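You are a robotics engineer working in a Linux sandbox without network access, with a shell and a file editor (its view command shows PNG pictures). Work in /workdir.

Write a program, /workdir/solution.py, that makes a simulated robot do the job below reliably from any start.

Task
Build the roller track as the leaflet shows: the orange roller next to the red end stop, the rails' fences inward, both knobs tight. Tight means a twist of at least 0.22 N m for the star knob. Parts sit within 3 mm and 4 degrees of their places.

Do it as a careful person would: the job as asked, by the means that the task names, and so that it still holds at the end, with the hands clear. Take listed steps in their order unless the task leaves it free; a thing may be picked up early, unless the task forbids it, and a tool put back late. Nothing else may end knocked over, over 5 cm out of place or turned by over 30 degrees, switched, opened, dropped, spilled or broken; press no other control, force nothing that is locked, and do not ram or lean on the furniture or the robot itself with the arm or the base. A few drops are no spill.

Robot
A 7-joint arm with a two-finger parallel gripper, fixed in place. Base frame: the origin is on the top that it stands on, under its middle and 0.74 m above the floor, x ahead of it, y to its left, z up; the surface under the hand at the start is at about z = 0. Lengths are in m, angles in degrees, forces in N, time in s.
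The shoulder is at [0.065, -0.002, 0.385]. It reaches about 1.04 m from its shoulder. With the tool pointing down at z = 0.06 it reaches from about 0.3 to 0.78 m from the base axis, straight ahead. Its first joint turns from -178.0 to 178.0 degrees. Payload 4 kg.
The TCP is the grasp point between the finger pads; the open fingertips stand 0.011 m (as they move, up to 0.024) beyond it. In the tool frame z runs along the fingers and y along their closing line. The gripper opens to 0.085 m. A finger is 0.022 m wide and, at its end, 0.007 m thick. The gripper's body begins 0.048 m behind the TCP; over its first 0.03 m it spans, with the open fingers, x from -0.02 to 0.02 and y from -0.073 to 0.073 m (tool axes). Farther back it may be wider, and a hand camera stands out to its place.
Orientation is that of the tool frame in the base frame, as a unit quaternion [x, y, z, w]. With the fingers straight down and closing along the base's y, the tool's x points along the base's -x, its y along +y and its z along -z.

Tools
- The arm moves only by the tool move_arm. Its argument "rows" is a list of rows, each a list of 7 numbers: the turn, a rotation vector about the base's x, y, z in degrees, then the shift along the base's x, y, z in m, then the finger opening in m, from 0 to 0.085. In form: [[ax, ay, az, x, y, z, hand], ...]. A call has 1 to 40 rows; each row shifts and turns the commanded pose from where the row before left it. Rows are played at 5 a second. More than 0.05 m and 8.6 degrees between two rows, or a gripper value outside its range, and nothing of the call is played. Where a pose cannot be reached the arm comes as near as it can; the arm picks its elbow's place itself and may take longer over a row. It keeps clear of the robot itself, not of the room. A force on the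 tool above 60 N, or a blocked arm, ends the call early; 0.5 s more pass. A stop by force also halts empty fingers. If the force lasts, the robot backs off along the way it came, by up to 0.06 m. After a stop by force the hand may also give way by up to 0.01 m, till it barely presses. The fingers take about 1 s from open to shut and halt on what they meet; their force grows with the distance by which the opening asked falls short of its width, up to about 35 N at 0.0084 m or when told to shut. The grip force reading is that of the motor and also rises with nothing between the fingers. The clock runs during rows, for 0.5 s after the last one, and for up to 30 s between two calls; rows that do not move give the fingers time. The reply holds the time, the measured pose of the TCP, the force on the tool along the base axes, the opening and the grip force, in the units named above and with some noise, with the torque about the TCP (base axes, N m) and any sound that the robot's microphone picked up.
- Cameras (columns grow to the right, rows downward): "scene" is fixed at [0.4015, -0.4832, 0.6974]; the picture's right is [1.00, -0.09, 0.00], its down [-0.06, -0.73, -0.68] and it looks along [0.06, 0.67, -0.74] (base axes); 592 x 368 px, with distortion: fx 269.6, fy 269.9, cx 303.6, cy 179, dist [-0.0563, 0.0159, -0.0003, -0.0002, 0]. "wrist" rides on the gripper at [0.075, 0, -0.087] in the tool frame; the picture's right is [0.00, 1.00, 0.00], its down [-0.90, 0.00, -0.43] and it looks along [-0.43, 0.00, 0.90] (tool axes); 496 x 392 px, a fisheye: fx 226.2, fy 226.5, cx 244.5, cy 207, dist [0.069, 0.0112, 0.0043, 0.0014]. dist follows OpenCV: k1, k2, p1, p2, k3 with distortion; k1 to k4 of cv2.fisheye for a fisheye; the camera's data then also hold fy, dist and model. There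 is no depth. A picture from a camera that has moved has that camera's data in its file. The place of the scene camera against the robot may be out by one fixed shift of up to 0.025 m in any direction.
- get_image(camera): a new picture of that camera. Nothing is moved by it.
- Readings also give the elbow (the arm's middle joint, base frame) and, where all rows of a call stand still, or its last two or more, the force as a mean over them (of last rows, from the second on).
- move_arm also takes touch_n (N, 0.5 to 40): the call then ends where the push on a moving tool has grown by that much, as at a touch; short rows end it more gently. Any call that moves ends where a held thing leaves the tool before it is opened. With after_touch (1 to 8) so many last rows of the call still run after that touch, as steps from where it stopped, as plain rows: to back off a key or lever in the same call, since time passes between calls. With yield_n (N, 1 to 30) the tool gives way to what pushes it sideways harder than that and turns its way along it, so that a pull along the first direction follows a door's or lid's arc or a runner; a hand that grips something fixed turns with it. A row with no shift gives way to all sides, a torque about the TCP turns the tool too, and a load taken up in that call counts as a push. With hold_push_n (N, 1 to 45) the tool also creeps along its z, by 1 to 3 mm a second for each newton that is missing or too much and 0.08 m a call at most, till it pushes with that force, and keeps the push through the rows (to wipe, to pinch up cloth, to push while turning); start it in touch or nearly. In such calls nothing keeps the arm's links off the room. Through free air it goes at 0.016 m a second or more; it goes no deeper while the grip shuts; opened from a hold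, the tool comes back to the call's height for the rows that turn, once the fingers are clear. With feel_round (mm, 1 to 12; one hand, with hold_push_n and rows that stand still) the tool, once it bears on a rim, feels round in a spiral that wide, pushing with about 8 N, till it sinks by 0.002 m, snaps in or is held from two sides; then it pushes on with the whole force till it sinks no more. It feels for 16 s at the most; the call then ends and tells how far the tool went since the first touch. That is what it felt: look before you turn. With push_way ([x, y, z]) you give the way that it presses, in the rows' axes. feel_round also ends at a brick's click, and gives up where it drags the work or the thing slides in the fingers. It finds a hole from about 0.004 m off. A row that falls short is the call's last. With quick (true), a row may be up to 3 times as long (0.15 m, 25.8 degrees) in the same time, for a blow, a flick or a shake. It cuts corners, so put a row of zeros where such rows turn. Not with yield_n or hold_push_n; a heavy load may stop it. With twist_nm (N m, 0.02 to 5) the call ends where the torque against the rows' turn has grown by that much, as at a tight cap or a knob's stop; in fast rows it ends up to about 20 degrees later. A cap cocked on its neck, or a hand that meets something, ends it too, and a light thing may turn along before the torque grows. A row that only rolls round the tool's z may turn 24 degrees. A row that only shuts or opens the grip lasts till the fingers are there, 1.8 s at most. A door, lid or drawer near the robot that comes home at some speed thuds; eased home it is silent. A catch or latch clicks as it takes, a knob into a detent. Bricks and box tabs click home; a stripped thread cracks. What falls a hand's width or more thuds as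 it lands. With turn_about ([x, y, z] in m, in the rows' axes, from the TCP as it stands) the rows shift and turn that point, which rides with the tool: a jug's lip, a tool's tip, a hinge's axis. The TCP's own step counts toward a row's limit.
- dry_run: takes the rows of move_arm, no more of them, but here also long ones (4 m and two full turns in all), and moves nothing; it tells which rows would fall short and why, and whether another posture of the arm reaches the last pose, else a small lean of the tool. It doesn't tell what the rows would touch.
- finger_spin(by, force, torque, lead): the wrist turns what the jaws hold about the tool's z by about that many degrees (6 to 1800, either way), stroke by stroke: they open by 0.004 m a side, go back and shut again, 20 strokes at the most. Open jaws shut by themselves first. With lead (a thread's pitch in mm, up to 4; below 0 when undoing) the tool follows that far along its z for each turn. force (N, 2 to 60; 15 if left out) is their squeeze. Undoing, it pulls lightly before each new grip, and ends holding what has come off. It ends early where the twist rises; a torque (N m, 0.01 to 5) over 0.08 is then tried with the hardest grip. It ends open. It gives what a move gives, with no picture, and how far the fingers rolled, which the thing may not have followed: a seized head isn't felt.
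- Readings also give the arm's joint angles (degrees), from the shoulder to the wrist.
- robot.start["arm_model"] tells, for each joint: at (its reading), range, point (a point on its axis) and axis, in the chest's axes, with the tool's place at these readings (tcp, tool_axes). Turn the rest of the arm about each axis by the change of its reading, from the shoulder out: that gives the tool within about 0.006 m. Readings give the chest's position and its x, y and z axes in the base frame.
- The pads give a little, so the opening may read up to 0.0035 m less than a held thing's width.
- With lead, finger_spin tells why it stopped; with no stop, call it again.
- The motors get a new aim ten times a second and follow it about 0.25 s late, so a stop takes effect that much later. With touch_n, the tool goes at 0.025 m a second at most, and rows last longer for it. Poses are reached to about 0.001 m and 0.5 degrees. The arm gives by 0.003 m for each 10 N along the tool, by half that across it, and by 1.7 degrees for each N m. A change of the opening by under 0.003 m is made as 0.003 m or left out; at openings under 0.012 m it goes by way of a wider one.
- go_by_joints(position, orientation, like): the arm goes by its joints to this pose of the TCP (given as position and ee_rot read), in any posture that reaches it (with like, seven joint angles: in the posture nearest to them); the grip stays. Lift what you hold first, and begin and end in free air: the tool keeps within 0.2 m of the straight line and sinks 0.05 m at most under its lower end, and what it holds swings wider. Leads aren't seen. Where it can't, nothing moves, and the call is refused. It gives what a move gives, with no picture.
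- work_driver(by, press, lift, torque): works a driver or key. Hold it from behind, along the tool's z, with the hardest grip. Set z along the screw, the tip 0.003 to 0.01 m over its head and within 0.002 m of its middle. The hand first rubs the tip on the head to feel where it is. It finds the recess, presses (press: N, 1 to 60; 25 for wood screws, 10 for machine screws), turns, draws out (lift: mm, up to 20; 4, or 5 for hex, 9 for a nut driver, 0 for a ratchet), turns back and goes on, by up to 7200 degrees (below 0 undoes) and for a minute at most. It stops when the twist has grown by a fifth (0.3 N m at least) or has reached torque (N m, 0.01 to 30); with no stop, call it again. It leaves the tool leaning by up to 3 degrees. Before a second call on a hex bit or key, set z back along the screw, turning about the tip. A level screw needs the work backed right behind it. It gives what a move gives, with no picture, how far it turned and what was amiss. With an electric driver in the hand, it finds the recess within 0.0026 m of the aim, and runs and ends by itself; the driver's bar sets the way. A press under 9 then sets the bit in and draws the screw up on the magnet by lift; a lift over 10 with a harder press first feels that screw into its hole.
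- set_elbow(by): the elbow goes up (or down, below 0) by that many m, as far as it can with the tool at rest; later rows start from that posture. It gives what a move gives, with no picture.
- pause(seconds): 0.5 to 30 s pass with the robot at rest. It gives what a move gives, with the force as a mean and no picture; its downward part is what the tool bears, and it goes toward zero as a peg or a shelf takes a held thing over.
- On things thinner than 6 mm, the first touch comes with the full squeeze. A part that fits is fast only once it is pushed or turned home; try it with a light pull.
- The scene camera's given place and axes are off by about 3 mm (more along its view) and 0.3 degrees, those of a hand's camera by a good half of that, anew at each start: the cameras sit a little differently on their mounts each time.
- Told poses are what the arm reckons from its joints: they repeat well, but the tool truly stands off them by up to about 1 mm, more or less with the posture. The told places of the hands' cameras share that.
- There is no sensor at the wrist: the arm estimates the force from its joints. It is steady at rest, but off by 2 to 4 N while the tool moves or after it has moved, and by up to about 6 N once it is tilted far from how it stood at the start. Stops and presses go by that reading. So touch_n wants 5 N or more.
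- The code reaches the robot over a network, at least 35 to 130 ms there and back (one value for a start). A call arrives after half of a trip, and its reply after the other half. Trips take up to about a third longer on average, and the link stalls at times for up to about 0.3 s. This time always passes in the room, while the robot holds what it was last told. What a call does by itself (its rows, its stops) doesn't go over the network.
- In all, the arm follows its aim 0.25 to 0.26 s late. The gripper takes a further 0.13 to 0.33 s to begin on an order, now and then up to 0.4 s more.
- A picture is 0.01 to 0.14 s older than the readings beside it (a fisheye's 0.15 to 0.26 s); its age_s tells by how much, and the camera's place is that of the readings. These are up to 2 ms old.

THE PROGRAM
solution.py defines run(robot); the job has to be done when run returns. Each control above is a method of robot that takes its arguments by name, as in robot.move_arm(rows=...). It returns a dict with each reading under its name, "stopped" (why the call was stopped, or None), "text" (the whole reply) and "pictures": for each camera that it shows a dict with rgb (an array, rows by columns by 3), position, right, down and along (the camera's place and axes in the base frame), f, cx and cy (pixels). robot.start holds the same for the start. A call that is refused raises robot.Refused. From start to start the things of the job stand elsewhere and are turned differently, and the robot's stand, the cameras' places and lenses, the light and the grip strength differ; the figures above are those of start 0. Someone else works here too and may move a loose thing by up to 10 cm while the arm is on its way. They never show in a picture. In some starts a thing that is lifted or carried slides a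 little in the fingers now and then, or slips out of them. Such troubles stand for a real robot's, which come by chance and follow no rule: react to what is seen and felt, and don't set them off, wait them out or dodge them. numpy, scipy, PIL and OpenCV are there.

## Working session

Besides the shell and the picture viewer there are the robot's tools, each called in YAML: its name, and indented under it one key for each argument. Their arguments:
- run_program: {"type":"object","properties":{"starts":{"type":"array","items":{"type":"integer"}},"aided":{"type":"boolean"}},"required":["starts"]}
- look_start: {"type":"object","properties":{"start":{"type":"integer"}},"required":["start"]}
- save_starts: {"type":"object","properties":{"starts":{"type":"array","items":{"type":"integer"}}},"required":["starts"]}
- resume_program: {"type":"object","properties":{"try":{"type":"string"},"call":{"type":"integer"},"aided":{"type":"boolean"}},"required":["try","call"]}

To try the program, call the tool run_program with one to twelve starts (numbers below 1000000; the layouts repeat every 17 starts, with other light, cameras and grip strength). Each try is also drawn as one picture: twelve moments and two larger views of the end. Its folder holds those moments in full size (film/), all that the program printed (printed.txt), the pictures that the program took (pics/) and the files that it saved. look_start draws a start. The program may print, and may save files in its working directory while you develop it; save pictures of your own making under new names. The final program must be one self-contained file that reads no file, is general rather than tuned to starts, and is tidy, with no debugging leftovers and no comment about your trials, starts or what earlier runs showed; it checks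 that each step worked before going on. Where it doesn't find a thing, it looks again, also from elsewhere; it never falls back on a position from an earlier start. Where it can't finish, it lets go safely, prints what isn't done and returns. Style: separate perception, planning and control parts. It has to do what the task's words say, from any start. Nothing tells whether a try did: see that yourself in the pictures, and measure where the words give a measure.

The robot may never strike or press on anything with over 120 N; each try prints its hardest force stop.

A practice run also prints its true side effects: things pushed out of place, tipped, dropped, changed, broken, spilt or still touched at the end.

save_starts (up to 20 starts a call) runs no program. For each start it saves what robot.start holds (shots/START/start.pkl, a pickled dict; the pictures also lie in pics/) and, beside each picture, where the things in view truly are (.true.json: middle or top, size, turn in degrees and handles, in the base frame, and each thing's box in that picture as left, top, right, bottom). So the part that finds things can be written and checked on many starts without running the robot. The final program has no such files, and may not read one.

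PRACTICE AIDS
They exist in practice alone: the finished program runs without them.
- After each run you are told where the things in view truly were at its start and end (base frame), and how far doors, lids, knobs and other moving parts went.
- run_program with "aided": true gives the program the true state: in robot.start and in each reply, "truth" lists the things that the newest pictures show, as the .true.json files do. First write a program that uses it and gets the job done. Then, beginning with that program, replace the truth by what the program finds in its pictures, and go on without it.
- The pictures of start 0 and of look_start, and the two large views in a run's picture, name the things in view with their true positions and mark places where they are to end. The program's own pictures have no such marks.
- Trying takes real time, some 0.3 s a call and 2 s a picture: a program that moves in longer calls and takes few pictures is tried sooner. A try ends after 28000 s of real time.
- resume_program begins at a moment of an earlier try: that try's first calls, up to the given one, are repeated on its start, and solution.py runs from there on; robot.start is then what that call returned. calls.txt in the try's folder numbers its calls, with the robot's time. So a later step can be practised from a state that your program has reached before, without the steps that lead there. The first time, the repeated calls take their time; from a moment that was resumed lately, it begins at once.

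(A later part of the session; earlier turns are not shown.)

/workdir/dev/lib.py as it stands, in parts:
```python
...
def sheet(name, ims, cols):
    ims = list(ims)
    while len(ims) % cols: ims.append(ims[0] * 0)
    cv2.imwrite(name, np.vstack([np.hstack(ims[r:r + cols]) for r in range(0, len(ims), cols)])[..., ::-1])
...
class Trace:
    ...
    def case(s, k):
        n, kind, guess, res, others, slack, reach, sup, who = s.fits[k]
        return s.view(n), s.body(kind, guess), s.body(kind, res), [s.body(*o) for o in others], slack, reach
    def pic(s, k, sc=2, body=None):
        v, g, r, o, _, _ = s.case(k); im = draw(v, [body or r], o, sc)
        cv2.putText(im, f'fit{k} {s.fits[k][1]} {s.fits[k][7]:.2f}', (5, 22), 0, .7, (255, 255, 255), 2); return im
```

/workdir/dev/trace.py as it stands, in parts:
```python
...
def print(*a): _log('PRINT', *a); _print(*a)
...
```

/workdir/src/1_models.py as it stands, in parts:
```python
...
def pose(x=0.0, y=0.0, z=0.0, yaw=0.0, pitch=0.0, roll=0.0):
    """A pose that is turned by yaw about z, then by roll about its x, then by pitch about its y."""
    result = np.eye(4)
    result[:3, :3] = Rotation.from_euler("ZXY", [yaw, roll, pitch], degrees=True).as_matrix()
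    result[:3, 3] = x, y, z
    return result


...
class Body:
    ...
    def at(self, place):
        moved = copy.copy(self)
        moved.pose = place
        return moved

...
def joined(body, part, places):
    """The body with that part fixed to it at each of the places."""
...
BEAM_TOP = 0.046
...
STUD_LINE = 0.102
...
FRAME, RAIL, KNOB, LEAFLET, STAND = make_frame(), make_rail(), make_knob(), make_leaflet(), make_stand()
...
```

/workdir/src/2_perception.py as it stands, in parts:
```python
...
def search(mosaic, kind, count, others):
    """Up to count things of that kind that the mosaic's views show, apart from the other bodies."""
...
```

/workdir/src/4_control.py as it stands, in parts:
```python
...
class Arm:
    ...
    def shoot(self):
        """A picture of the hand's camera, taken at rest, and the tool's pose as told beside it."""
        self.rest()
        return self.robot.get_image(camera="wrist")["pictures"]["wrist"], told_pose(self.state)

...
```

```bash
cd /workdir; cat > dev/tt.sh <<'E'
# compact trace: tt.sh run from to
sed -n "$2,$3p" /workdir/runs/$1/trace.txt | sed 's/ J \[[^]]*\]//; s/stops so far: [0-9]*, the hardest at [0-9]* N//; s/stopped in row/stop/; s/the torque against the turn grew by as much as was asked/TW/' | grep -v "survey\|shoot.rest" | cut -c1-${4:-190}
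E
grep -n "PRINT" runs/015_start103/trace.txt; n=$(grep -n "does not get tight" runs/015_start103/trace.txt | head -1 | cut -d: -f1); sh dev/tt.sh 015_start103 $((n-72)) $((n+32)) | cut -d' ' -f1,3- | sed 's/tighten.tighten.//; s/F \[[^]]*\]//' | cut -c1-150
```

```text
368:PRINT Setback: the knob does not get tight
386:PRINT The roller track is built.
   fit86 v44 confirm.refit knob s0.95 n104 moved [-0.32  0.5  -0.58  0.    0.   -0.22] at [ 259.4 -320.8   -1.2] 65.6
#276 take.feel_to 1 ['touch_n'] [0.26, -0.3216, 0.0472] y-54.4 p0.2 r-0.2  T [0.37, -0.31, 0.23] g 0.0504 0.1 miss [ 0.5 -0.4 -0.3  0.1  0.4 -0. ]
#277 take.set_opening 1  [0.26, -0.3215, 0.0471] y-54.5 p0.1 r-0.1  T [0.37, -0.31, 0.23] g 0.0325 27.8 miss [ 0.5 -0.3 -0.4  0.1  0.2 -0.1]
#278 take.follow 1  [0.2602, -0.3219, 0.0927] y-54.5 p-0.1 r-0.1  T [0.12, -0.11, 0.14] g 0.0325 27.8 miss [ 0.2 -0.4  0.6 -0.2 -0.   0. ]
#279 aim.travel.follow 24  [0.3827, 0.1506, 0.124] y55.0 p0.5 r0.1  T [0.19, -0.15, 0.01] g 0.0325 28.2 miss [-0.6 -0.7 -0.3 -0.3  0.3 -0. ]
   fit87 v45 aim.locate_frame frame s0.61 n292 moved [ 1.43  1.06  2.16 -0.12  0.02 -0.3 ] at [281.7 149.6   1.2] -90.5
   fit88 v45 aim.fit_held knob s0.77 n56 moved [-0.37  0.09 -0.22  0.   -0.02 -0.05] at [383.  150.1  75.4] 54.8
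   fit89 v45 aim.fit_held knob s0.77 n56 moved [-0.69  0.11 -0.93  0.01 -0.43 -0.2 ] at [382.8 149.9  74.7] 54.7
#282 put.start_knob.follow 1  [0.3839, 0.1494, 0.1177] y54.9 p0.5 r0.1  T [0.35, -0.26, 0.1] g 0.0325 27.7 miss [ 0.3  0.3 -0.3 -0.1  0.1  0.2]
#283 put.start_knob.feel_to 1 ['touch_n'] [0.3831, 0.1492, 0.1056] y55.0 p0.2 r0.1  T [0.19, -0.45, 0.16] g 0.0325 27.8 miss [-0.5  0.1  0.1  0.2 -0. 
#284 put.start_knob 9 ['hold_push_n'] [0.3831, 0.1491, 0.1035] y-5.3 p0.2 r0.3  T [0.24, -0.23, 0.15] g 0.0325 27.5 miss [-0.4  0.4 -2.   0.3 -0.1 -0.
#285 put.leave.set_opening 1  [0.3832, 0.1491, 0.1035] y-5.4 p0.2 r0.3  T [0.09, -0.38, 0.12] g 0.0493 0.1 miss [ 0.1 -0.  -0.  -0.   0.  -0.1]
#286 put.leave.follow 1  [0.3827, 0.1473, 0.1414] y-5.4 p0.1 r0.2  T [0.1, -0.35, 0.01] g 0.0493 0.1 miss [-0.6 -1.6 -2.1 -0.1 -0.1 -0. ]
#287 put.leave.follow 1  [0.3836, 0.1471, 0.1563] y-5.4 p0.2 r0.1  T [0.01, -0.32, 0.13] g 0.0851 0.1 miss [ 0.9 -0.2 -0.1 -0.1  0.1  0. ]
   fit90 v46 inspect.locate_frame frame s0.57 n409 moved [-2.31 -0.61 -1.19 -0.25  0.06 -0.23] at [281.2 151.9   0. ] -90.7
   fit91 v46 leave.inspect knob s0.70 n104 moved [-0.75  1.29 -1.12  0.11  0.08  0.24] at [382.3 150.4  53.5] -5.1
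#290 tighten.travel.follow 20  [0.3822, 0.1508, 0.1327] y114.9 p-0.1 r-0.1  T [-0.02, -0.43, 0.08] g 0.0493 0.0 miss [-1.5  0.2  0.2  0.1 -0.  -0. ]
#291 feel_to 1 ['touch_n'] [0.3837, 0.1506, 0.1022] y114.9 p0.0 r0.0  T [0.12, -0.33, 0.24] g 0.0493 0.0 miss [ 0.  -0.  -0.3  0.   0.  -0. ]
#292 tighten.stroke.set_opening 1  [0.3829, 0.1499, 0.1024] y114.9 p0.1 r0.1  T [0.09, -0.11, 0.29] g 0.0325 27.7 miss [-0.8 -0.7 -0.1 -0.1  0.1 -0. ]
#293 tighten.stroke.turn 14 ['quick', 'twist_nm'] [0.383, 0.1491, 0.1018] y-95.6 p-0.2 r0.0  T [0.01, -0.11, -0.03] g 0.0325 27.6 miss [ 1.2 -1.4 -0.7
#294 set_opening 1  [0.3837, 0.1503, 0.1028] y-95.1 p0.0 r0.2  T [0.31, -0.3, 0.1] g 0.0493 0.0 miss [ 1.9 -0.2  0.3 -0.1 -0.2 -0.2]
#295 follow 16 ['quick'] [0.3846, 0.1494, 0.1017] y145.1 p0.1 r-0.1  T [-0.03, -0.25, 0.24] g 0.0493 0.0 miss [ 0.6 -0.9 -0.1  0.1 -0.1  0. ]
#296 tighten.stroke.set_opening 1  [0.384, 0.1489, 0.1016] y145.1 p0.1 r0.1  T [-0.42, -0.01, 0.06] g 0.0325 27.6 miss [-0.6 -0.5 -0.1 -0.2  0.1 -0. ]
#297 tighten.stroke.turn 16 ['quick', 'twist_nm'] [0.3833, 0.1505, 0.1009] y-95.1 p0.2 r-0.1  T [0.36, -0.4, 0.21] g 0.0325 27.6 miss [ 0.9  1.1 -0.9 
#298 set_opening 1  [0.3839, 0.1503, 0.102] y-95.1 p0.3 r0.4  T [0.28, -0.31, 0.08] g 0.0493 0.2 miss [ 1.5  0.9  0.2  0.2 -0.4 -0.2]
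#299 follow 16 ['quick'] [0.384, 0.1499, 0.1013] y145.4 p0.2 r-0.1  T [0.05, -0.33, 0.11] g 0.0493 0.0 miss [-0.1  0.6  0.4 -0.1 -0.2  0.4]
#300 tighten.stroke.set_opening 1  [0.3837, 0.1492, 0.1013] y145.0 p0.2 r0.2  T [0.05, -0.3, 0.1] g 0.0325 28.6 miss [-0.3 -0.7  0.  -0.2  0.2 -0.5]
#301 tighten.stroke.turn 16 ['quick', 'twist_nm'] [0.383, 0.1502, 0.1005] y-95.4 p0.2 r0.2  T [0.3, -0.46, 0.09] g 0.0325 28.0 miss [-0.   1.1 -0.4  0
#302 set_opening 1  [0.383, 0.1502, 0.1005] y-95.6 p0.1 r0.1  T [0.23, -0.48, 0.24] g 0.0493 0.0 miss [-0.   1.1 -0.4  0.  -0.1 -0.7]
#303 follow 16 ['quick'] [0.384, 0.1494, 0.0998] y144.8 p-0.1 r0.1  T [0.33, -0.36, 0.13] g 0.0493 0.0 miss [ 0.2  0.4 -0.3 -0.1  0.2 -0.2]
#304 tighten.stroke.set_opening 1  [0.3839, 0.1493, 0.0999] y144.5 p-0.1 r0.1  T [0.12, -0.33, 0.09] g 0.0325 27.9 miss [-0.1 -0.1  0.1 -0.  -0.  -0.4
#305 tighten.stroke.turn 16 ['quick', 'twist_nm'] [0.3833, 0.1503, 0.0991] y-95.5 p0.3 r-0.0  T [0.22, -0.71, -0.11] g 0.0325 28.1 miss [ 0.3  1.  -1.
#306 set_opening 1  [0.3839, 0.149, 0.1003] y-95.3 p-0.0 r-0.2  T [0.1, -0.52, 0.04] g 0.0493 0.1 miss [ 0.9 -0.3  0.2 -0.1  0.1 -0.3]
#307 follow 16 ['quick'] [0.3837, 0.1484, 0.0994] y145.1 p0.2 r-0.2  T [0.44, -0.71, 0.18] g 0.0493 0.0 miss [-0.4 -0.8  0.1  0.1 -0.2  0. ]
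#308 tighten.stroke.set_opening 1  [0.384, 0.1487, 0.0995] y145.0 p0.3 r-0.2  T [0.51, -0.63, 0.13] g 0.0325 27.9 miss [ 0.3  0.3  0.1 -0.  -0.1 -0.1]
#309 tighten.stroke.turn 31 ['twist_nm'] [0.3832, 0.151, 0.0985] y-95.1 p0.2 r-0.1  T [0.33, -0.49, -0.01] g 0.0325 27.7 miss [ 0.3  2.2 -0.8  0.2  0.
#310 set_opening 1  [0.3844, 0.1493, 0.0998] y-95.1 p0.1 r0.4  T [0.09, -0.36, -0.05] g 0.0493 0.1 miss [ 1.5  0.5  0.5 -0.  -0.4 -0.2]
#311 follow 16 ['quick'] [0.3846, 0.1499, 0.0989] y145.3 p0.1 r-0.1  T [0.13, -0.43, 0.15] g 0.0493 0.0 miss [ 0.7  1.1  0.5  0.1 -0.1  0.2]
#312 tighten.stroke.set_opening 1  [0.3844, 0.1488, 0.0986] y144.8 p0.1 r-0.0  T [0.25, -0.25, 0.17] g 0.0325 28.0 miss [-0.2 -1.1 -0.3 -0.1  0.  -0.5
#313 tighten.stroke.turn 31 ['twist_nm'] [0.3834, 0.1507, 0.0978] y-95.2 p0.4 r0.1  T [-0.25, -0.34, 0.3] g 0.0325 27.9 miss [ 0.2  1.7 -0.6  0.3 -0.1
#314 set_opening 1  [0.3841, 0.1484, 0.0981] y-95.4 p-0.1 r0.4  T [0.26, -0.38, 0.1] g 0.0493 0.1 miss [ 0.9 -0.6 -0.3 -0.2 -0.4 -0.5]
#315 follow 16 ['quick'] [0.384, 0.1487, 0.0976] y145.1 p0.0 r-0.0  T [0.17, -0.68, 0.08] g 0.0493 0.1 miss [-0.2 -0.3 -0.4  0.   0.1  0. ]
#316 tighten.stroke.set_opening 1  [0.3842, 0.1489, 0.0977] y144.6 p0.1 r-0.0  T [0.06, -0.4, 0.14] g 0.0325 27.5 miss [ 0.2  0.2  0.1 -0.  -0.1 -0.5]
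#317 tighten.stroke.turn 31 ['twist_nm'] [0.3832, 0.1507, 0.097] y-95.5 p0.2 r-0.0  T [0.53, -0.24, 0.07] g 0.0325 28.2 miss [-0.   1.7 -1.   0.1 -0. 
#318 set_opening 1  [0.3841, 0.1489, 0.098] y-95.6 p-0.1 r0.4  T [0.27, -0.57, 0.18] g 0.0493 0.1 miss [ 0.9 -0.1  0.  -0.2 -0.4 -0.7]
#319 follow 16 ['quick'] [0.3849, 0.1488, 0.0978] y144.8 p0.1 r0.2  T [0.18, -0.61, 0.14] g 0.0493 0.1 miss [ 1.  -0.2 -0.2 -0.2  0.1 -0.2]
#320 tighten.stroke.set_opening 1  [0.384, 0.1491, 0.0978] y144.8 p-0.0 r0.3  T [0.12, -0.58, 0.0] g 0.0325 27.5 miss [-0.9  0.3  0.   0.   0.1 -0. ]
#321 tighten.stroke.turn 31 ['twist_nm'] [0.3831, 0.1508, 0.097] y-94.8 p0.1 r0.1  T [-0.13, -0.33, 0.04] g 0.0325 27.5 miss [-0.   1.7 -1.   0.  -0.1
#322 set_opening 1  [0.3833, 0.1488, 0.0983] y-95.3 p0.1 r0.2  T [-0.1, -0.35, 0.04] g 0.0493 0.1 miss [ 0.2 -0.3  0.3  0.  -0.3 -0.3]
#323 follow 16 ['quick'] [0.3835, 0.1484, 0.0979] y145.2 p-0.1 r-0.2  T [0.26, -0.18, 0.22] g 0.0493 0.1 miss [-0.4 -0.7 -0.1  0.2 -0.   0.1]
#324 tighten.stroke.set_opening 1  [0.3835, 0.1492, 0.0982] y145.0 p-0.1 r-0.3  T [0.35, -0.26, 0.02] g 0.0325 28.1 miss [-0.   0.8  0.3  0.1 -0.  -0.
#325 tighten.stroke.turn 31 ['twist_nm'] [0.3833, 0.1497, 0.0974] y-81.5 p0.1 r-0.1  T [0.03, -0.48, 0.02] g 0.0325 28.0 stop 30: the torque grew by t
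#326 stroke.resists.rest 0  [0.3833, 0.1497, 0.0974] y-81.1 p0.1 r-0.1  T [-0.09, -0.43, 0.22] g 0.0325 27.9
#327 stroke.resists.turn 1  [0.3833, 0.1497, 0.0974] y-84.6 p0.1 r-0.1  T [-0.01, -0.69, 0.42] g 0.0325 28.0 miss [ 0.5  0.8 -0.6  0.   0.1  0.9]
#328 stroke.resists.rest 0  [0.3833, 0.1497, 0.0974] y-84.9 p0.2 r-0.1  T [-0.14, -0.83, 0.12] g 0.0325 27.7
#329 stroke.resists.turn 1  [0.3833, 0.1496, 0.0974] y-88.1 p0.2 r0.0  T [-0.07, -0.65, 0.4] g 0.0325 27.5 miss [ 0.4  0.7 -0.6  0.1 -0.   1.4]
#330 stroke.resists.rest 0  [0.3833, 0.1496, 0.0974] y-88.5 p0.3 r0.0  T [-0.26, -0.53, 0.35] g 0.0325 27.9
#331 stroke.resists.turn 1  [0.3833, 0.1496, 0.0975] y-92.1 p0.2 r-0.0  T [0.33, -0.13, 0.81] g 0.0325 28.0 miss [ 0.4  0.6 -0.5  0.1 -0.   1.4]
#332 stroke.resists.rest 0  [0.3833, 0.1496, 0.0975] y-92.4 p0.3 r-0.0  T [0.05, -1.06, 0.35] g 0.0325 27.3
#333 stroke.resists.turn 1  [0.3833, 0.1496, 0.0976] y-96.0 p0.2 r-0.0  T [0.37, -0.3, 0.64] g 0.0328 27.7 miss [ 0.4  0.6 -0.4  0.1 -0.   1.5]
#334 stroke.resists.rest 0  [0.3833, 0.1496, 0.0977] y-96.5 p0.1 r0.1  T [0.0, -0.8, 0.44] g 0.0328 28.0
#335 stroke.resists.turn 1  [0.3833, 0.1495, 0.0977] y-99.7 p0.3 r0.1  T [-0.09, -0.47, 0.94] g 0.0328 28.1 miss [ 0.4  0.5 -0.3  0.2 -0.2  1.8]
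#336 stroke.resists.rest 0  [0.3832, 0.1494, 0.0976] y-100.1 p0.2 r0.1  T [0.45, -0.03, 0.36] g 0.0328 28.3
#337 stroke.resists.turn 1  [0.3833, 0.1494, 0.0976] y-103.4 p0.0 r0.0  T [0.46, -0.01, 0.79] g 0.0333 27.9 miss [ 0.4  0.3 -0.4 -0.1 -0.   2.1]
#338 tighten.leave.set_opening 1  [0.3829, 0.1491, 0.0979] y-105.0 p0.0 r0.0  T [0.14, -0.52, 0.17] g 0.0487 0.1 miss [-0.   0.  -0.1 -0.1 -0.   0.5]
#339 tighten.leave.follow 1  [0.3825, 0.1492, 0.138] y-104.5 p0.0 r0.2  T [-0.01, -0.35, -0.02] g 0.0487 0.1 miss [-0.4  0.1  0.1 -0.  -0.2  0.4]
#340 tighten.leave.follow 1  [0.3828, 0.1486, 0.153] y-104.5 p0.0 r0.2  T [0.1, -0.48, -0.12] g 0.0848 0.0 miss [ 0.3 -0.6  0.   0.   0.   0. ]
   fit92 v47 inspect.locate_frame frame s0.71 n431 moved [ 1.   -0.1   0.16  0.05  0.02  0.14] at [281.  150.9   0.2] -90.6
   fit93 v47 leave.inspect knob s0.51 n103 moved [ 0.47 -0.74  0.93 -0.04 -0.19  2.97] at [382.8 148.4  49.9] -102.6
PRINT the knob does not get tight
#343 let_go 1  [0.3827, 0.1485, 0.1596] y-104.5 p0.0 r0.2  T [0.05, -0.23, 0.08] g 0.0848 0.0 miss [0.  0.  0.1 0.  0.  0. ]
#344 tighten.travel.follow 37  [0.3816, 0.1491, 0.1286] y137.8 p-0.1 r0.0  T [-0.02, -0.55, 0.02] g 0.0487 0.1 miss [-0.6 -1.4  0.2  0.1 -0.   0.3]
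#345 feel_to 1 ['touch_n'] [0.3829, 0.1508, 0.0984] y137.2 p-0.1 r0.0  T [0.3, -0.52, 0.02] g 0.0487 0.1 miss [ 0.7  0.3 -0.   0.1 -0.  -0.3]
#346 tighten.stroke.set_opening 1  [0.3824, 0.1502, 0.0986] y137.5 p-0.1 r0.1  T [-0.06, 0.09, 0.42] g 0.0328 27.7 miss [ 0.2 -0.3  0.2 -0.   0.   0. 
#347 tighten.stroke.turn 30 ['twist_nm'] [0.3828, 0.1499, 0.0986] y136.3 p-0.1 r0.1  T [-0.04, -0.11, -0.32] g 0.0325 28.2 stop 2: the torque grew by 
#348 stroke.resists.rest 0  [0.3828, 0.1499, 0.0986] y136.7 p-0.1 r0.1  T [0.66, -0.58, -0.27] g 0.0325 28.4
#349 stroke.resists.turn 1  [0.3824, 0.1502, 0.0985] y135.0 p-0.1 r0.1  T [-0.08, 0.15, 0.89] g 0.0325 27.5 miss [ 0.2 -0.3  0.1 -0.   0.   2.7]
#350 stroke.resists.rest 0  [0.3823, 0.1503, 0.0985] y134.4 p0.0 r0.1  T [-0.1, 0.28, 0.58] g 0.0328 27.9
#351 stroke.resists.turn 1  [0.3818, 0.1512, 0.0981] y131.2 p0.1 r-0.0  T [0.06, 0.08, 0.99] g 0.0336 27.5 miss [-0.4  0.7 -0.3 -0.  -0.2  2.9]
#352 stroke.resists.rest 0  [0.3818, 0.1512, 0.098] y130.5 p0.0 r0.1  T [0.05, -0.46, 0.62] g 0.0336 28.2
#353 tighten.leave.set_opening 1  [0.3818, 0.1512, 0.098] y129.6 p0.0 r0.1  T [0.06, -0.14, 0.05] g 0.0496 0.0 miss [-0.4  0.7 -0.4 -0.1 -0.1  1.3]
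#354 tighten.leave.follow 1  [0.3819, 0.1512, 0.1378] y130.5 p0.1 r-0.0  T [-0.06, -0.18, 0.07] g 0.0496 0.1 miss [ 0.2 -0.  -0.2  0.1 -0.2  0.9]
#355 tighten.leave.follow 1  [0.3813, 0.1515, 0.1532] y130.5 p0.1 r-0.0  T [0.1, -0.39, -0.01] g 0.0851 0.0 miss [-0.5  0.3  0.4  0.   0.   0. ]
   fit94 v48 inspect.locate_frame frame s0.67 n415 moved [-0.   -0.24  0.17 -0.25  0.25 -0.11] at [280.8 150.9   0.3] -90.7
   fit95 v48 leave.inspect knob s0.66 n97 moved [-1.12 -0.64 -3.57  0.23 -0.08  6.71] at [384.2 149.4  46.3] 134.9
#358 follow 3  [0.3806, 0.1518, 0.2525] y130.5 p0.1 r-0.0  T [0.17, -0.45, -0.05] g 0.0851 0.2 miss [-0.6  0.3 -0.6  0.   0.   0. ]
PRINT roller track is built.
real 933.1379177570343 cpu 41.470823127
```

```bash
cd /workdir && for r in runs/015_*; do echo -n "$r grip: "; grep "take.set_opening" $r/trace.txt | head -1 | grep -o " g [0-9.]* [0-9.]*"; done; n=$(grep -n "does not get tight" runs/015_start105/trace.txt | head -1 | cut -d: -f1); sh dev/tt.sh 015_start105 $((n-22)) $((n+75)) 300| cut -d' ' -f1,3- | sed 's/tighten.tighten.//; s/F \[[^]]*\]//; s/T \[[^,]*, [^,]*, /T[/; s/miss \[.* \([^ ][^ ]*\) *\]/m \1/; s/\[0\.[0-9]*, [-0-9.]*, /[/; s/ p[-0-9.]* r[-0-9.]*//; s/: the torque grew by the.*asked//' | grep -v "leave.follow\|let_go\|locate_frame" | cut -c1-130
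```

```text
runs/015_start103 grip:  g 0.0297 27.9
runs/015_start104 grip:  g 0.0297 34.0
runs/015_start105 grip:  g 0.0296 21.3
runs/015_start108 grip:  g 0.0301 28.0
runs/015_start109 grip:  g 0.0296 24.7
runs/015_start110 grip:  g 0.03 35.8
runs/015_start111 grip:  g 0.0296 20.2
runs/015_start112 grip:  g 0.0296 31.4
runs/015_start113 grip:  g 0.0295 40.2
runs/015_start114 grip:  g 0.0296 27.0
runs/015_start115 grip:  g 0.0296 39.6
runs/015_start116 grip:  g 0.0295 24.9
#186 set_opening 1  [0.1003] y-70.2  T[-0.13] g 0.0497 0.0 m -0.5
#187 follow 16 ['quick'] [0.1004] y170.0  T[-0.11] g 0.0497 0.1 m -0.2
#188 tighten.stroke.set_opening 1  [0.1004] y169.9  T[-0.08] g 0.0324 21.7 m -0.1
#189 tighten.stroke.turn 31 ['twist_nm'] [0.0993] y-69.6  T[-0.07] g 0.0324 21.6 m 0.1
#190 set_opening 1  [0.0995] y-69.9  T[-0.16] g 0.0497 0.1 m -0.2
#191 follow 16 ['quick'] [0.0997] y170.5  T[-0.05] g 0.0491 0.1 m 0.2
#192 tighten.stroke.set_opening 1  [0.0997] y170.5  T[-0.05] g 0.0324 22.0 m 0.
#193 tighten.stroke.turn 31 ['twist_nm'] [0.0987] y-69.8  T[-0.04] g 0.0324 21.6 m -0.1
#194 set_opening 1  [0.0999] y-69.8  T[-0.03] g 0.0497 0.1 m -0.1
#195 follow 16 ['quick'] [0.0996] y170.4  T[-0.1] g 0.0497 0.0 m 0.1
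#196 tighten.stroke.set_opening 1  [0.0997] y170.4  T[-0.04] g 0.0324 21.9 m 0.
#197 tighten.stroke.turn 31 ['twist_nm'] [0.0987] y-69.9  T[0.03] g 0.0324 22.0 m -0.2
#198 set_opening 1  [0.0999] y-69.9  T[-0.16] g 0.0497 0.1 m -0.2
#199 follow 16 ['quick'] [0.0999] y170.1  T[-0.14] g 0.0491 0.0 m -0.1
#200 tighten.stroke.set_opening 1  [0.1] y170.1  T[-0.14] g 0.0324 21.5 m -0.
#201 tighten.stroke.turn 31 ['twist_nm'] [0.0991] y-69.6  T[0.02] g 0.0324 21.9 m 0.1
#202 tighten.leave.set_opening 1  [0.0991] y-69.6  T[0.0] g 0.0497 0.1 m 0.1
   fit84 v42 leave.inspect knob s0.70 n93 moved [-0.77 -0.78 -3.89  0.19 -0.1  -0.08] at [225.9 200.8  46.7] -69.8
PRINT the knob does not get tight
#208 tighten.travel.follow 37  [0.1289] y170.2  T[-0.04] g 0.0491 0.1 m -0.
#209 feel_to 1 ['touch_n'] [0.0989] y170.1  T[0.1] g 0.0491 0.1 m -0.1
#210 tighten.stroke.set_opening 1  [0.0992] y170.1  T[-0.08] g 0.0324 21.4 m -0.1
#211 tighten.stroke.turn 31 ['twist_nm'] [0.0979] y-69.6  T[-0.1] g 0.0324 21.7 m 0.1
#212 set_opening 1  [0.0979] y-69.8  T[-0.11] g 0.0497 0.2 m -0.
#213 follow 16 ['quick'] [0.0992] y170.4  T[0.03] g 0.0497 0.1 m 0.1
#214 tighten.stroke.set_opening 1  [0.0991] y170.2  T[0.04] g 0.0324 22.2 m -0.1
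#215 tighten.stroke.turn 31 ['twist_nm'] [0.0984] y-62.5  T[-0.52] g 0.0324 22.0 stop 31 m 7.3
#216 stroke.resists.rest 0  [0.0984] y-62.1  T[-0.35] g 0.0324 22.1
#217 stroke.resists.turn 1  [0.0984] y-64.6  T[0.5] g 0.0324 22.1 m 1.9
#218 stroke.resists.rest 0  [0.0984] y-65.1  T[0.05] g 0.0328 21.7
#219 stroke.resists.turn 1  [0.0985] y-68.6  T[0.33] g 0.0328 21.8 m 2.
#220 stroke.resists.rest 0  [0.0985] y-69.0  T[0.54] g 0.0328 21.5
#221 stroke.resists.turn 1  [0.0985] y-72.5  T[0.72] g 0.0331 22.3 m 2.
#222 stroke.resists.rest 0  [0.0986] y-73.1  T[0.64] g 0.0331 22.2
#223 stroke.resists.turn 1  [0.0985] y-76.6  T[0.49] g 0.0341 22.4 m 1.9
#224 set_opening 1  [0.0994] y-77.7  T[-0.08] g 0.0488 0.0 m 0.9
#225 follow 16 ['quick'] [0.0989] y162.5  T[-0.15] g 0.0488 0.1 m 1.
#226 tighten.stroke.set_opening 1  [0.0989] y162.4  T[0.2] g 0.0345 21.2 m -0.1
#227 tighten.stroke.turn 30 ['twist_nm'] [0.0991] y161.6  T[-0.03] g 0.0345 22.0 stop 2 m -128.6
#228 stroke.resists.rest 0  [0.0991] y161.9  T[0.07] g 0.0345 21.9
#229 stroke.resists.turn 1  [0.0987] y159.1  T[0.58] g 0.0348 22.4 m 1.6
#230 stroke.resists.rest 0  [0.0986] y158.5  T[0.31] g 0.0352 22.0
#231 stroke.resists.turn 1  [0.0988] y154.7  T[0.5] g 0.036 21.9 m 1.1
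#232 stroke.resists.rest 0  [0.0988] y154.2  T[0.08] g 0.036 21.5
#233 stroke.resists.turn 1  [0.0987] y150.8  T[0.5] g 0.0364 22.7 m 1.2
#234 stroke.resists.rest 0  [0.0986] y150.2  T[0.19] g 0.0364 22.2
#235 stroke.resists.turn 1  [0.0985] y146.8  T[0.58] g 0.0368 22.3 m 1.2
#236 stroke.resists.rest 0  [0.0985] y146.2  T[0.22] g 0.0368 22.0
#237 stroke.resists.turn 1  [0.0985] y142.6  T[0.31] g 0.0372 21.8 m 1.
#238 stroke.resists.rest 0  [0.0983] y142.0  T[0.09] g 0.0372 21.7
#239 stroke.resists.turn 1  [0.0983] y138.3  T[0.15] g 0.0372 21.5 m 0.7
#240 tighten.stroke.turn 26 ['twist_nm'] [0.0987] y99.7  T[-0.07] g 0.0345 21.2 stop 7 m 169.4
#241 stroke.resists.rest 0  [0.0987] y99.9  T[-0.09] g 0.0345 22.1
#242 stroke.resists.turn 1  [0.0987] y96.8  T[0.69] g 0.0352 21.7 m 1.2
#243 stroke.resists.rest 0  [0.0987] y96.5  T[0.59] g 0.0352 21.7
#244 stroke.resists.turn 1  [0.0985] y93.0  T[0.56] g 0.036 21.7 m 1.3
#245 stroke.resists.rest 0  [0.0985] y92.8  T[0.44] g 0.036 21.7
#246 stroke.resists.turn 1  [0.0986] y89.0  T[0.6] g 0.0364 22.1 m 1.4
#247 stroke.resists.rest 0  [0.0986] y88.8  T[0.41] g 0.0364 22.1
#248 stroke.resists.turn 1  [0.0987] y84.9  T[0.38] g 0.0368 21.3 m 1.2
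#249 stroke.resists.rest 0  [0.0987] y84.6  T[0.27] g 0.0368 21.5
#250 stroke.resists.turn 1  [0.0986] y80.5  T[0.27] g 0.0372 22.3 m 0.9
#251 stroke.resists.rest 0  [0.0986] y80.2  T[0.22] g 0.0372 22.0
#252 stroke.resists.turn 1  [0.0988] y76.6  T[0.42] g 0.0372 22.1 m 0.9
#253 tighten.stroke.turn 19 ['twist_nm'] [0.0992] y-70.0  T[-0.19] g 0.0335 22.1 m -0.3
#254 tighten.leave.set_opening 1  [0.0994] y-69.5  T[-0.02] g 0.0488 0.0 m 0.3
   fit86 v43 leave.inspect knob s0.61 n97 moved [ 0.15 -0.31 -5.5   0.05 -0.03 -4.71] at [225.6 201.   44.7] -74.5
PRINT the knob does not get tight
#260 tighten.travel.follow 36  [0.1293] y165.7  T[0.0] g 0.0491 0.1 m 0.3
#261 feel_to 1 ['touch_n'] [0.0996] y165.5  T[-0.05] g 0.0491 0.1 m 0.1
#262 tighten.stroke.set_opening 1  [0.1001] y165.5  T[-0.28] g 0.0324 22.0 m 0.1
#263 tighten.stroke.turn 30 ['twist_nm'] [0.1001] y165.3  T[0.36] g 0.0324 21.6 stop 2 m -124.4
#264 stroke.resists.rest 0  [0.1001] y165.1  T[0.1] g 0.0324 21.6
#265 stroke.resists.turn 1  [0.0999] y162.1  T[0.78] g 0.0331 21.8 m 0.8
#266 stroke.resists.rest 0  [0.0998] y161.4  T[0.59] g 0.0335 21.5
#267 stroke.resists.turn 1  [0.0995] y157.9  T[0.66] g 0.0345 21.5 m 0.6
#268 stroke.resists.rest 0  [0.0995] y157.2  T[0.16] g 0.0345 21.8
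#269 stroke.resists.turn 1  [0.0993] y153.7  T[0.61] g 0.0352 22.5 m 0.4
#270 stroke.resists.rest 0  [0.0993] y153.1  T[0.21] g 0.0352 22.0
#271 stroke.resists.turn 1  [0.0991] y149.7  T[0.37] g 0.036 21.9 m 0.4
#272 stroke.resists.rest 0  [0.099] y149.1  T[0.4] g 0.036 21.8
#273 stroke.resists.turn 1  [0.0988] y145.6  T[0.45] g 0.0364 22.2 m 0.3
#274 stroke.resists.rest 0  [0.0988] y145.0  T[0.36] g 0.0368 21.7
#275 stroke.resists.turn 1  [0.0987] y141.4  T[0.4] g 0.0372 21.8 m 0.1
#276 tighten.stroke.turn 27 ['twist_nm'] [0.0991] y-71.4  T[-0.09] g 0.0341 21.7 m -1.2
#277 set_opening 1  [0.0997] y-71.2  T[0.0] g 0.0488 0.2 m -0.9
#278 follow 16 ['quick'] [0.0991] y169.0  T[-0.12] g 0.0488 0.0 m -0.7
#279 tighten.stroke.set_opening 1  [0.0994] y168.6  T[-0.09] g 0.0341 21.9 m -0.3
```

```bash
cd /workdir && cat > dev/v4.py <<'E'
import re,glob
for f in sorted(glob.glob('/workdir/runs/01[45]_*/trace.txt')):
    tot=None; y=None; out=[]; done=False
    for l in open(f):
        if not l.startswith('#'): continue
        m=re.search(r' y(-?[\d.]+) p',l); ny=float(m.group(1)); who=l.split()[2]
        if 'start_knob' in who and 'hold_push_n' in l and 'feel_round' not in l: tot=0; done=False
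        if tot is not None and not done and who.endswith('.turn'):
            tot+=(y-ny+5)%360-5
            g=float(re.search(r' g ([\d.]+)',l).group(1)); T=float(re.search(r'T \[[^,]*, [^,]*, ([^\]]*)\]',l).group(1))
            if g>0.033 or (T>0.75 and 'resists' in who): out.append(round(tot)); done=True
        y=ny
    print(f.split('/')[-2],out)
E
python3 dev/v4.py
for r in 015_start109 015_start113; do n=$(grep -n "PRINT" runs/$r/trace.txt | head -1 | cut -d: -f1); echo $r; sh dev/tt.sh $r $((n-8)) $((n+3)) 330; done
```

```text
014_start0 [2141, 2138]
014_start15 []
014_start4 [2126, 2129]
014_start5 []
015_start103 [2123, 2128]
015_start104 [2131, 2134]
015_start105 [2134]
015_start108 [2146, 2140]
015_start109 [2135, 2132]
015_start110 [2132, 2137]
015_start111 [2131, 2135]
015_start112 [2142, 2142]
015_start113 [2136, 2133]
015_start114 []
015_start115 [2140, 2134]
015_start116 []
015_start109
    fit75 v38 confirm.refit knob s0.78 n104 moved [-1.14  0.32 -0.35  0.    0.    0.63] at [ 316.1 -328.6   -0.3] 26.0
#154 230.4 take.follow 2  [0.3251, -0.3344, 0.0841] y-34.0 p11.8 r0.1 F [-0.4, -0.3, -1.1] T [0.14, 0.19, 0.14] g 0.0504 0.1 miss [ 0.8 -0.3 -0.2  0.1 -0.2 -0. ]
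    fit76 v39 confirm.refit knob s0.95 n99 moved [-0.68  0.95 -0.71  0.   -0.   -0.07] at [ 315. -328.   -1.] 26.0
#157 233.7 take.feel_to 1 ['touch_n'] [0.3173, -0.3295, 0.0487] y-34.0 p11.9 r0.1 F [-0.3, -0.8, 0.7] T [0.27, 0.05, 0.3] g 0.0504 0.1 miss [-0.2  0.4 -0.5  0.1 -0.1  0. ]
#158 235.1 take.set_opening 1  [0.3175, -0.3297, 0.0494] y-34.0 p11.9 r0.1 F [-0.2, -1.2, 0.6] T [0.27, 0.03, 0.08] g 0.0325 25.0 miss [-0.   0.2  0.2  0.1 -0.1  0. ]
#159 236.1 take.follow 2  [0.3169, -0.329, 0.0948] y-34.0 p11.8 r0.1 F [-0.3, -1.1, -1.9] T [0.21, 0.13, -0.1] g 0.0325 23.9 miss [-0.6  0.7  0.4 -0.  -0.1 -0. ]
#160 238.2 aim.travel.follow 26  [0.3735, -0.1817, 0.157] y-9.8 p12.1 r-0.3 F [0.0, -0.7, -0.7] T [0.0, -0.06, 0.02] g 0.0 13.0 heard: thud stop 8: the held thing left the tool
PRINT Setback: the knob slipped out of the fingers
#161 239.4 let_go.set_opening 1  [0.3733, -0.1817, 0.1571] y-9.7 p12.0 r-0.3 F [0.1, -0.9, -0.9] T [0.18, 0.13, 0.12] g 0.012 0.1 miss [-0.2  0.   0.1  0.  -0.1  0.1]
#162 240.2 let_go 1  [0.3733, -0.1816, 0.159] y-9.7 p12.0 r-0.3 F [-0.3, -0.4, -1.1] T [0.08, 0.17, 0.0] g 0.012 0.0 miss [ 0.   0.1 -0.4  0.   0.   0. ]
015_start113
#271 433.3 take.feel_to 1 ['touch_n'] [0.2028, -0.2285, 0.0493] y-63.0 p0.1 r0.1 F [1.8, -0.3, 0.9] T [-0.06, 0.18, 0.05] g 0.0504 0.0 miss [-0.1  0.3  0.2  0.1  0.  -0.1]
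#272 434.8 take.set_opening 1  [0.2027, -0.2291, 0.0495] y-63.0 p-0.4 r-0.0 F [2.1, -0.9, 1.2] T [-0.12, 0.22, -0.06] g 0.0324 40.1 miss [-0.2 -0.3  0.4 -0.4 -0.1 -0.1]
#273 435.8 take.follow 2  [0.2024, -0.2289, 0.095] y-63.0 p-0.5 r0.0 F [1.5, 0.4, 0.7] T [-0.07, 0.13, -0.11] g 0.0324 39.1 miss [-0.3  0.2  0.5 -0.1 -0.1  0. ]
#274 441.6 aim.travel.follow 22  [0.4339, 0.099, 0.1276] y45.0 p-0.4 r-0.0 F [0.3, 0.8, 0.8] T [-0.19, 0.04, 0.0] g 0.0324 39.6 miss [ 0.7 -0.8 -0.5 -0.1 -0.   0.1]
    fit85 v46 aim.locate_frame frame s0.62 n341 moved [ 0.59  0.82  0.82 -0.2  -0.04  0.2 ] at [332.4  99.5   2.4] -90.1
    fit86 v46 aim.fit_held knob s0.63 n57 moved [-0.79  0.09  0.28 -0.04 -0.05  0.01] at [432.7  98.8  78.2] 45.1
    fit87 v46 aim.fit_held knob s0.63 n57 moved [-0.54  0.08  0.32 -0.04 -0.75  0.07] at [432.9  99.   78.3] 45.2
PRINT Setback: the knob does not sit in the fingers as it should
#277 449.1 let_go.travel.follow 22  [0.203, -0.2292, 0.0947] y-63.1 p-0.4 r-0.2 F [2.0, 1.1, 0.6] T [-0.21, 0.29, 0.04] g 0.0324 39.8 miss [ 0.9  0.6  0.   0.1 -0.1 -0. ]
#278 451.5 let_go.feel_to 2 ['touch_n'] [0.2022, -0.2295, 0.0499] y-63.1 p-0.4 r-0.2 F [0.6, -0.1, 0.4] T [-0.08, 0.12, 0.08] g 0.0324 39.9 miss [ 0.1  0.3  0.2  0.1 -0.1 -0. ]
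#279 452.6 let_go.set_opening 1  [0.2021, -0.2293, 0.0499] y-63.1 p-0.4 r-0.2 F [0.4, -0.1, 0.9] T [-0.07, 0.09, 0.08] g 0.05 0.0 miss [ 0.   0.5  0.2  0.1 -0.1 -0. ]
```

```bash
cd /workdir && r=015_start114; n=$(grep -n "PRINT" runs/$r/trace.txt | head -1 | cut -d: -f1); sh dev/tt.sh $r $((n-14)) $((n+50)) 230 | cut -c1-230; r=015_start111; grep -n -B4 "PRINT" runs/$r/trace.txt | grep "fit\|PRINT" | cut -c1-170
```

```text
#112 169.4 take.travel.follow 14  [0.2563, -0.1171, 0.1338] y1.2 p12.2 r-0.1 F [-0.2, 0.3, 0.4] T [-0.09, 0.06, -0.02] g 0.0216 0.2 miss [-1.  -0.3 -0.4 -0.1  0.2 -0.1]
    fit56 v30 confirm.refit rail s0.94 n415 moved [-1.46  0.45  0.46  0.04 -0.05 -0.21] at [231.1 -96.4   0.1] 1.0
#115 171.7 take.follow 2  [0.2425, -0.116, 0.0712] y1.2 p12.3 r0.2 F [-1.2, 0.0, 1.2] T [-0.12, -0.24, -0.05] g 0.0216 0.1 miss [0.4 1.1 0.1 0.2 0.3 0.1]
    fit57 v31 confirm.refit rail s0.95 n376 moved [-0.32  0.11  0.24  0.02 -0.07  0.03] at [230.7 -96.3   0.3] 1.1
#118 175.2 take.feel_to 1 ['touch_n'] [0.2343, -0.1166, 0.0367] y0.8 p11.9 r-0.0 F [-2.0, -0.9, 0.6] T [0.06, -0.29, -0.07] g 0.0216 0.0 miss [-0.3  0.4 -0.3 -0.2  0.1 -0.2]
#119 176.6 take.set_opening 1  [0.2344, -0.1166, 0.0367] y0.8 p11.8 r-0.0 F [-1.3, -0.7, 1.2] T [0.12, -0.45, -0.09] g 0.0027 22.9 miss [-0.2  0.4 -0.3 -0.2 -0.  -0.2]
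#120 177.4 take.follow 1  [0.2338, -0.1169, 0.0824] y0.6 p11.6 r0.1 F [-1.8, -0.1, -1.8] T [-0.06, -0.17, -0.11] g 0.0027 22.7 miss [-0.6 -0.3  0.7  0.1 -0.2 -0.2]
#121 182.9 aim.travel.follow 24  [0.2456, 0.1523, 0.1301] y90.0 p12.3 r-0.2 F [-0.1, 0.0, 1.3] T [-0.22, -0.06, 0.07] g 0.0027 22.9 miss [ 0.8 -0.5 -1.5 -0.3 -0.4  0.2]
    fit58 v32 aim.locate_frame frame s0.83 n384 moved [-0.79 -1.6   0.19 -0.    0.09 -0.08] at [279.5 150.   -0.6] -90.2
    fit59 v32 aim.fit_held rail s0.60 n181 moved [-0.    0.37 -0.    0.55 -0.    0.12] at [223.9 148.4  94.3] 90.1
    fit60 v32 aim.fit_held rail s0.65 n175 moved [-0.06  0.32  6.55  0.66 -0.19  0.09] at [224.  148.4 100.8] 90.1
PRINT Setback: the rail does not sit in the fingers as it should
#124 190.4 let_go.travel.follow 24  [0.2344, -0.1164, 0.088] y0.6 p12.1 r0.1 F [-0.7, -2.0, 19.3] T [-0.12, 0.05, -0.12] g 0.0027 22.5 miss [-0.3  1.1  6.4  0.1  0.2 -0.2]
#125 191.4 let_go.feel_to 2 ['touch_n'] [0.2344, -0.1162, 0.0867] y0.8 p11.9 r-0.0 F [-0.9, -0.5, -0.7] T [0.05, -0.14, -0.18] g 0.0027 22.2 stop 1: touch miss [-0.3  1.3 50.1  0.   0.1 -0. ]
#126 192.6 let_go.set_opening 1  [0.2345, -0.116, 0.0869] y0.8 p11.9 r-0.0 F [-1.9, 0.2, 0.6] T [-0.07, -0.23, -0.14] g 0.022 0.1 miss [0.1 0.2 0.2 0.  0.  0. ]
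#127 193.6 let_go 2  [0.2343, -0.1155, 0.1476] y0.8 p11.7 r-0.0 F [-1.0, 0.0, 0.1] T [-0.08, -0.01, -0.29] g 0.022 0.0 miss [-0.2  0.5  0.7  0.  -0.2  0. ]
    fit61 v36 take_stock.locate_frame frame s0.89 n469 moved [-1.35  1.49  0.4  -0.    0.08  0.17] at [281.  151.4  -0.2] -90.1
    stock 2.9s [('frame', 0.281, 0.151, -0.0, -90), ('leaflet', 0.475, 0.181, 0.001, 17), ('rail', 0.272, -0.162, -0.0, 3), ('knob', 0.435, -0.238, 0.0, 18), ('knob', 0.231, -0.312, -0.0, 26), ('steel roller', 0.281, 0.271, 0.038,
    fit70 v41 take_stock.locate_frame frame s0.89 n472 moved [ 0.06 -0.   -0.   -0.    0.09 -0.  ] at [281.  151.3  -0.2] -90.1
    stock 5.9s [('frame', 0.281, 0.151, -0.0, -90), ('leaflet', 0.475, 0.181, 0.001, 17), ('rail', 0.272, -0.162, -0.0, 3), ('rail', 0.216, -0.07, 0.0, -10), ('knob', 0.435, -0.238, 0.0, 18), ('knob', 0.231, -0.312, -0.0, 26), ('s
#158 252.2 take.travel.follow 17  [0.242, -0.0973, 0.1339] y-9.8 p15.2 r-0.0 F [0.2, 0.6, 0.4] T [-0.05, 0.06, -0.02] g 0.0224 0.1 miss [-0.7 -0.7  0.3 -0.1  0.2  0.3]
    fit81 v48 confirm.refit rail s0.50 n181 moved [ -0.27 -14.27   0.02   0.    -0.     5.39] at [213.4 -84.    0.1] -4.7
PRINT Setback: the rail is not where it was seen
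#161 254.3 let_go 1  [0.2425, -0.097, 0.1604] y-9.8 p14.8 r-0.0 F [0.1, -0.5, 0.6] T [-0.09, 0.05, -0.17] g 0.0224 0.0 miss [ 0.5  0.2  0.5 -0.  -0.2 -0. ]
    fit82 v52 take_stock.locate_frame frame s0.90 n471 moved [-0.1   0.1  -0.02  0.02  0.11 -0.01] at [281.1 151.4  -0.2] -90.1
    stock 2.9s [('frame', 0.281, 0.151, -0.0, -90), ('leaflet', 0.475, 0.181, 0.001, 17), ('rail', 0.272, -0.162, -0.0, 3), ('knob', 0.435, -0.238, -0.0, 18), ('knob', 0.23, -0.312, -0.0, 26), ('steel roller', 0.281, 0.271, 0.038,
266-    fit79 v42 inspect.locate_frame frame s0.64 n349 moved [ 0.13 -0.33  0.92  0.2   0.02 -0.24] at [329.3 154.2   3.4] -90.1
267-    fit80 v42 leave.inspect knob s0.61 n102 moved [ 0.67  0.41 -1.3   0.   -0.13 -0.65] at [227.5 150.9  50.2] -18.0
268:PRINT Setback: the knob does not get tight
363-    fit85 v46 aim.locate_frame frame s0.54 n313 moved [ 5.13  2.67 -0.42 -0.07  0.03 -0.19] at [331.5 150.4   1.8] -90.4
364:PRINT Setback: the frame is not where it was seen
393-    fit92 v54 aim.locate_frame frame s0.52 n325 moved [ 3.23  1.99 -1.81 -0.1  -0.01  0.09] at [331.7 149.7   3.4] -90.3
394:PRINT Setback: the frame is not where it was seen
422-    fit99 v62 aim.locate_frame frame s0.57 n325 moved [ 2.79  2.06 -2.46 -0.08 -0.05  0.07] at [331.7 149.9   2.9] -90.3
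423-    fit100 v62 aim.fit_held knob s0.49 n57 moved [ 0.62  0.11 -0.57  0.02  0.06 -0.01] at [432.6 151.9  81.8] 52.4
424-    fit101 v62 aim.fit_held knob s0.65 n57 moved [-0.29  0.16 -2.29  0.01  0.55  0.11] at [432.  151.2  80.1] 52.5
425:PRINT Setback: the knob does not sit in the fingers as it should
493-    fit113 v72 inspect.locate_frame frame s0.63 n476 moved [ 2.87 -2.96 -0.41  0.23 -0.09 -0.01] at [329.5 152.5   3.4] -90.4
494-    fit114 v72 leave.inspect knob s0.60 n104 moved [ 0.02 -1.38 -1.52  0.08 -0.01  1.25] at [431.  149.4  51.3] -96.3
495:PRINT Setback: the knob does not get tight
529-    fit117 v74 inspect.locate_frame frame s0.66 n459 moved [-4.34  0.5   0.55  0.21 -0.12 -0.14] at [329.3 152.    3.4] -90.3
530-    fit118 v74 leave.inspect knob s0.60 n90 moved [ 1.84  0.84 -4.08  0.11  0.11  9.64] at [431.5 149.3  48.3] -97.7
531:PRINT Setback: the knob does not get tight
603-    fit123 v77 inspect.locate_frame frame s0.51 n533 moved [ 1.12 -0.44 -0.53 -0.3   0.17  0.09] at [330.2 153.9   2.9] -90.3
604-    fit124 v77 leave.inspect knob s0.31 n97 moved [ 1.8  -1.91 -0.5   0.44  0.21  1.56] at [433.6 151.3  51.9] 56.1
605:PRINT Setback: the left knob is not to be seen in its seat
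```

```bash
cd /workdir && cat >> dev/lib.py <<'E'
def framepic(t,k,sc=2):
    v,g,r,o,_,_=t.case(k); rails=[pose(0,s*STUD_LINE,BEAM_TOP,90-90*s) for s in (-1,1)]
    return t.pic(k,sc,joined(FRAME,RAIL,rails).at(r.pose))
E
cat > dev/v1.py <<'E'
from lib import *
t=Trace('015_start111'); u=Trace('015_start113'); w=Trace('015_start114')
sheet('m1.png',[framepic(t,85),u.pic(86),w.pic(60),w.pic(57)],2)
E
python3 dev/v1.py
```

```text
(no output)
```

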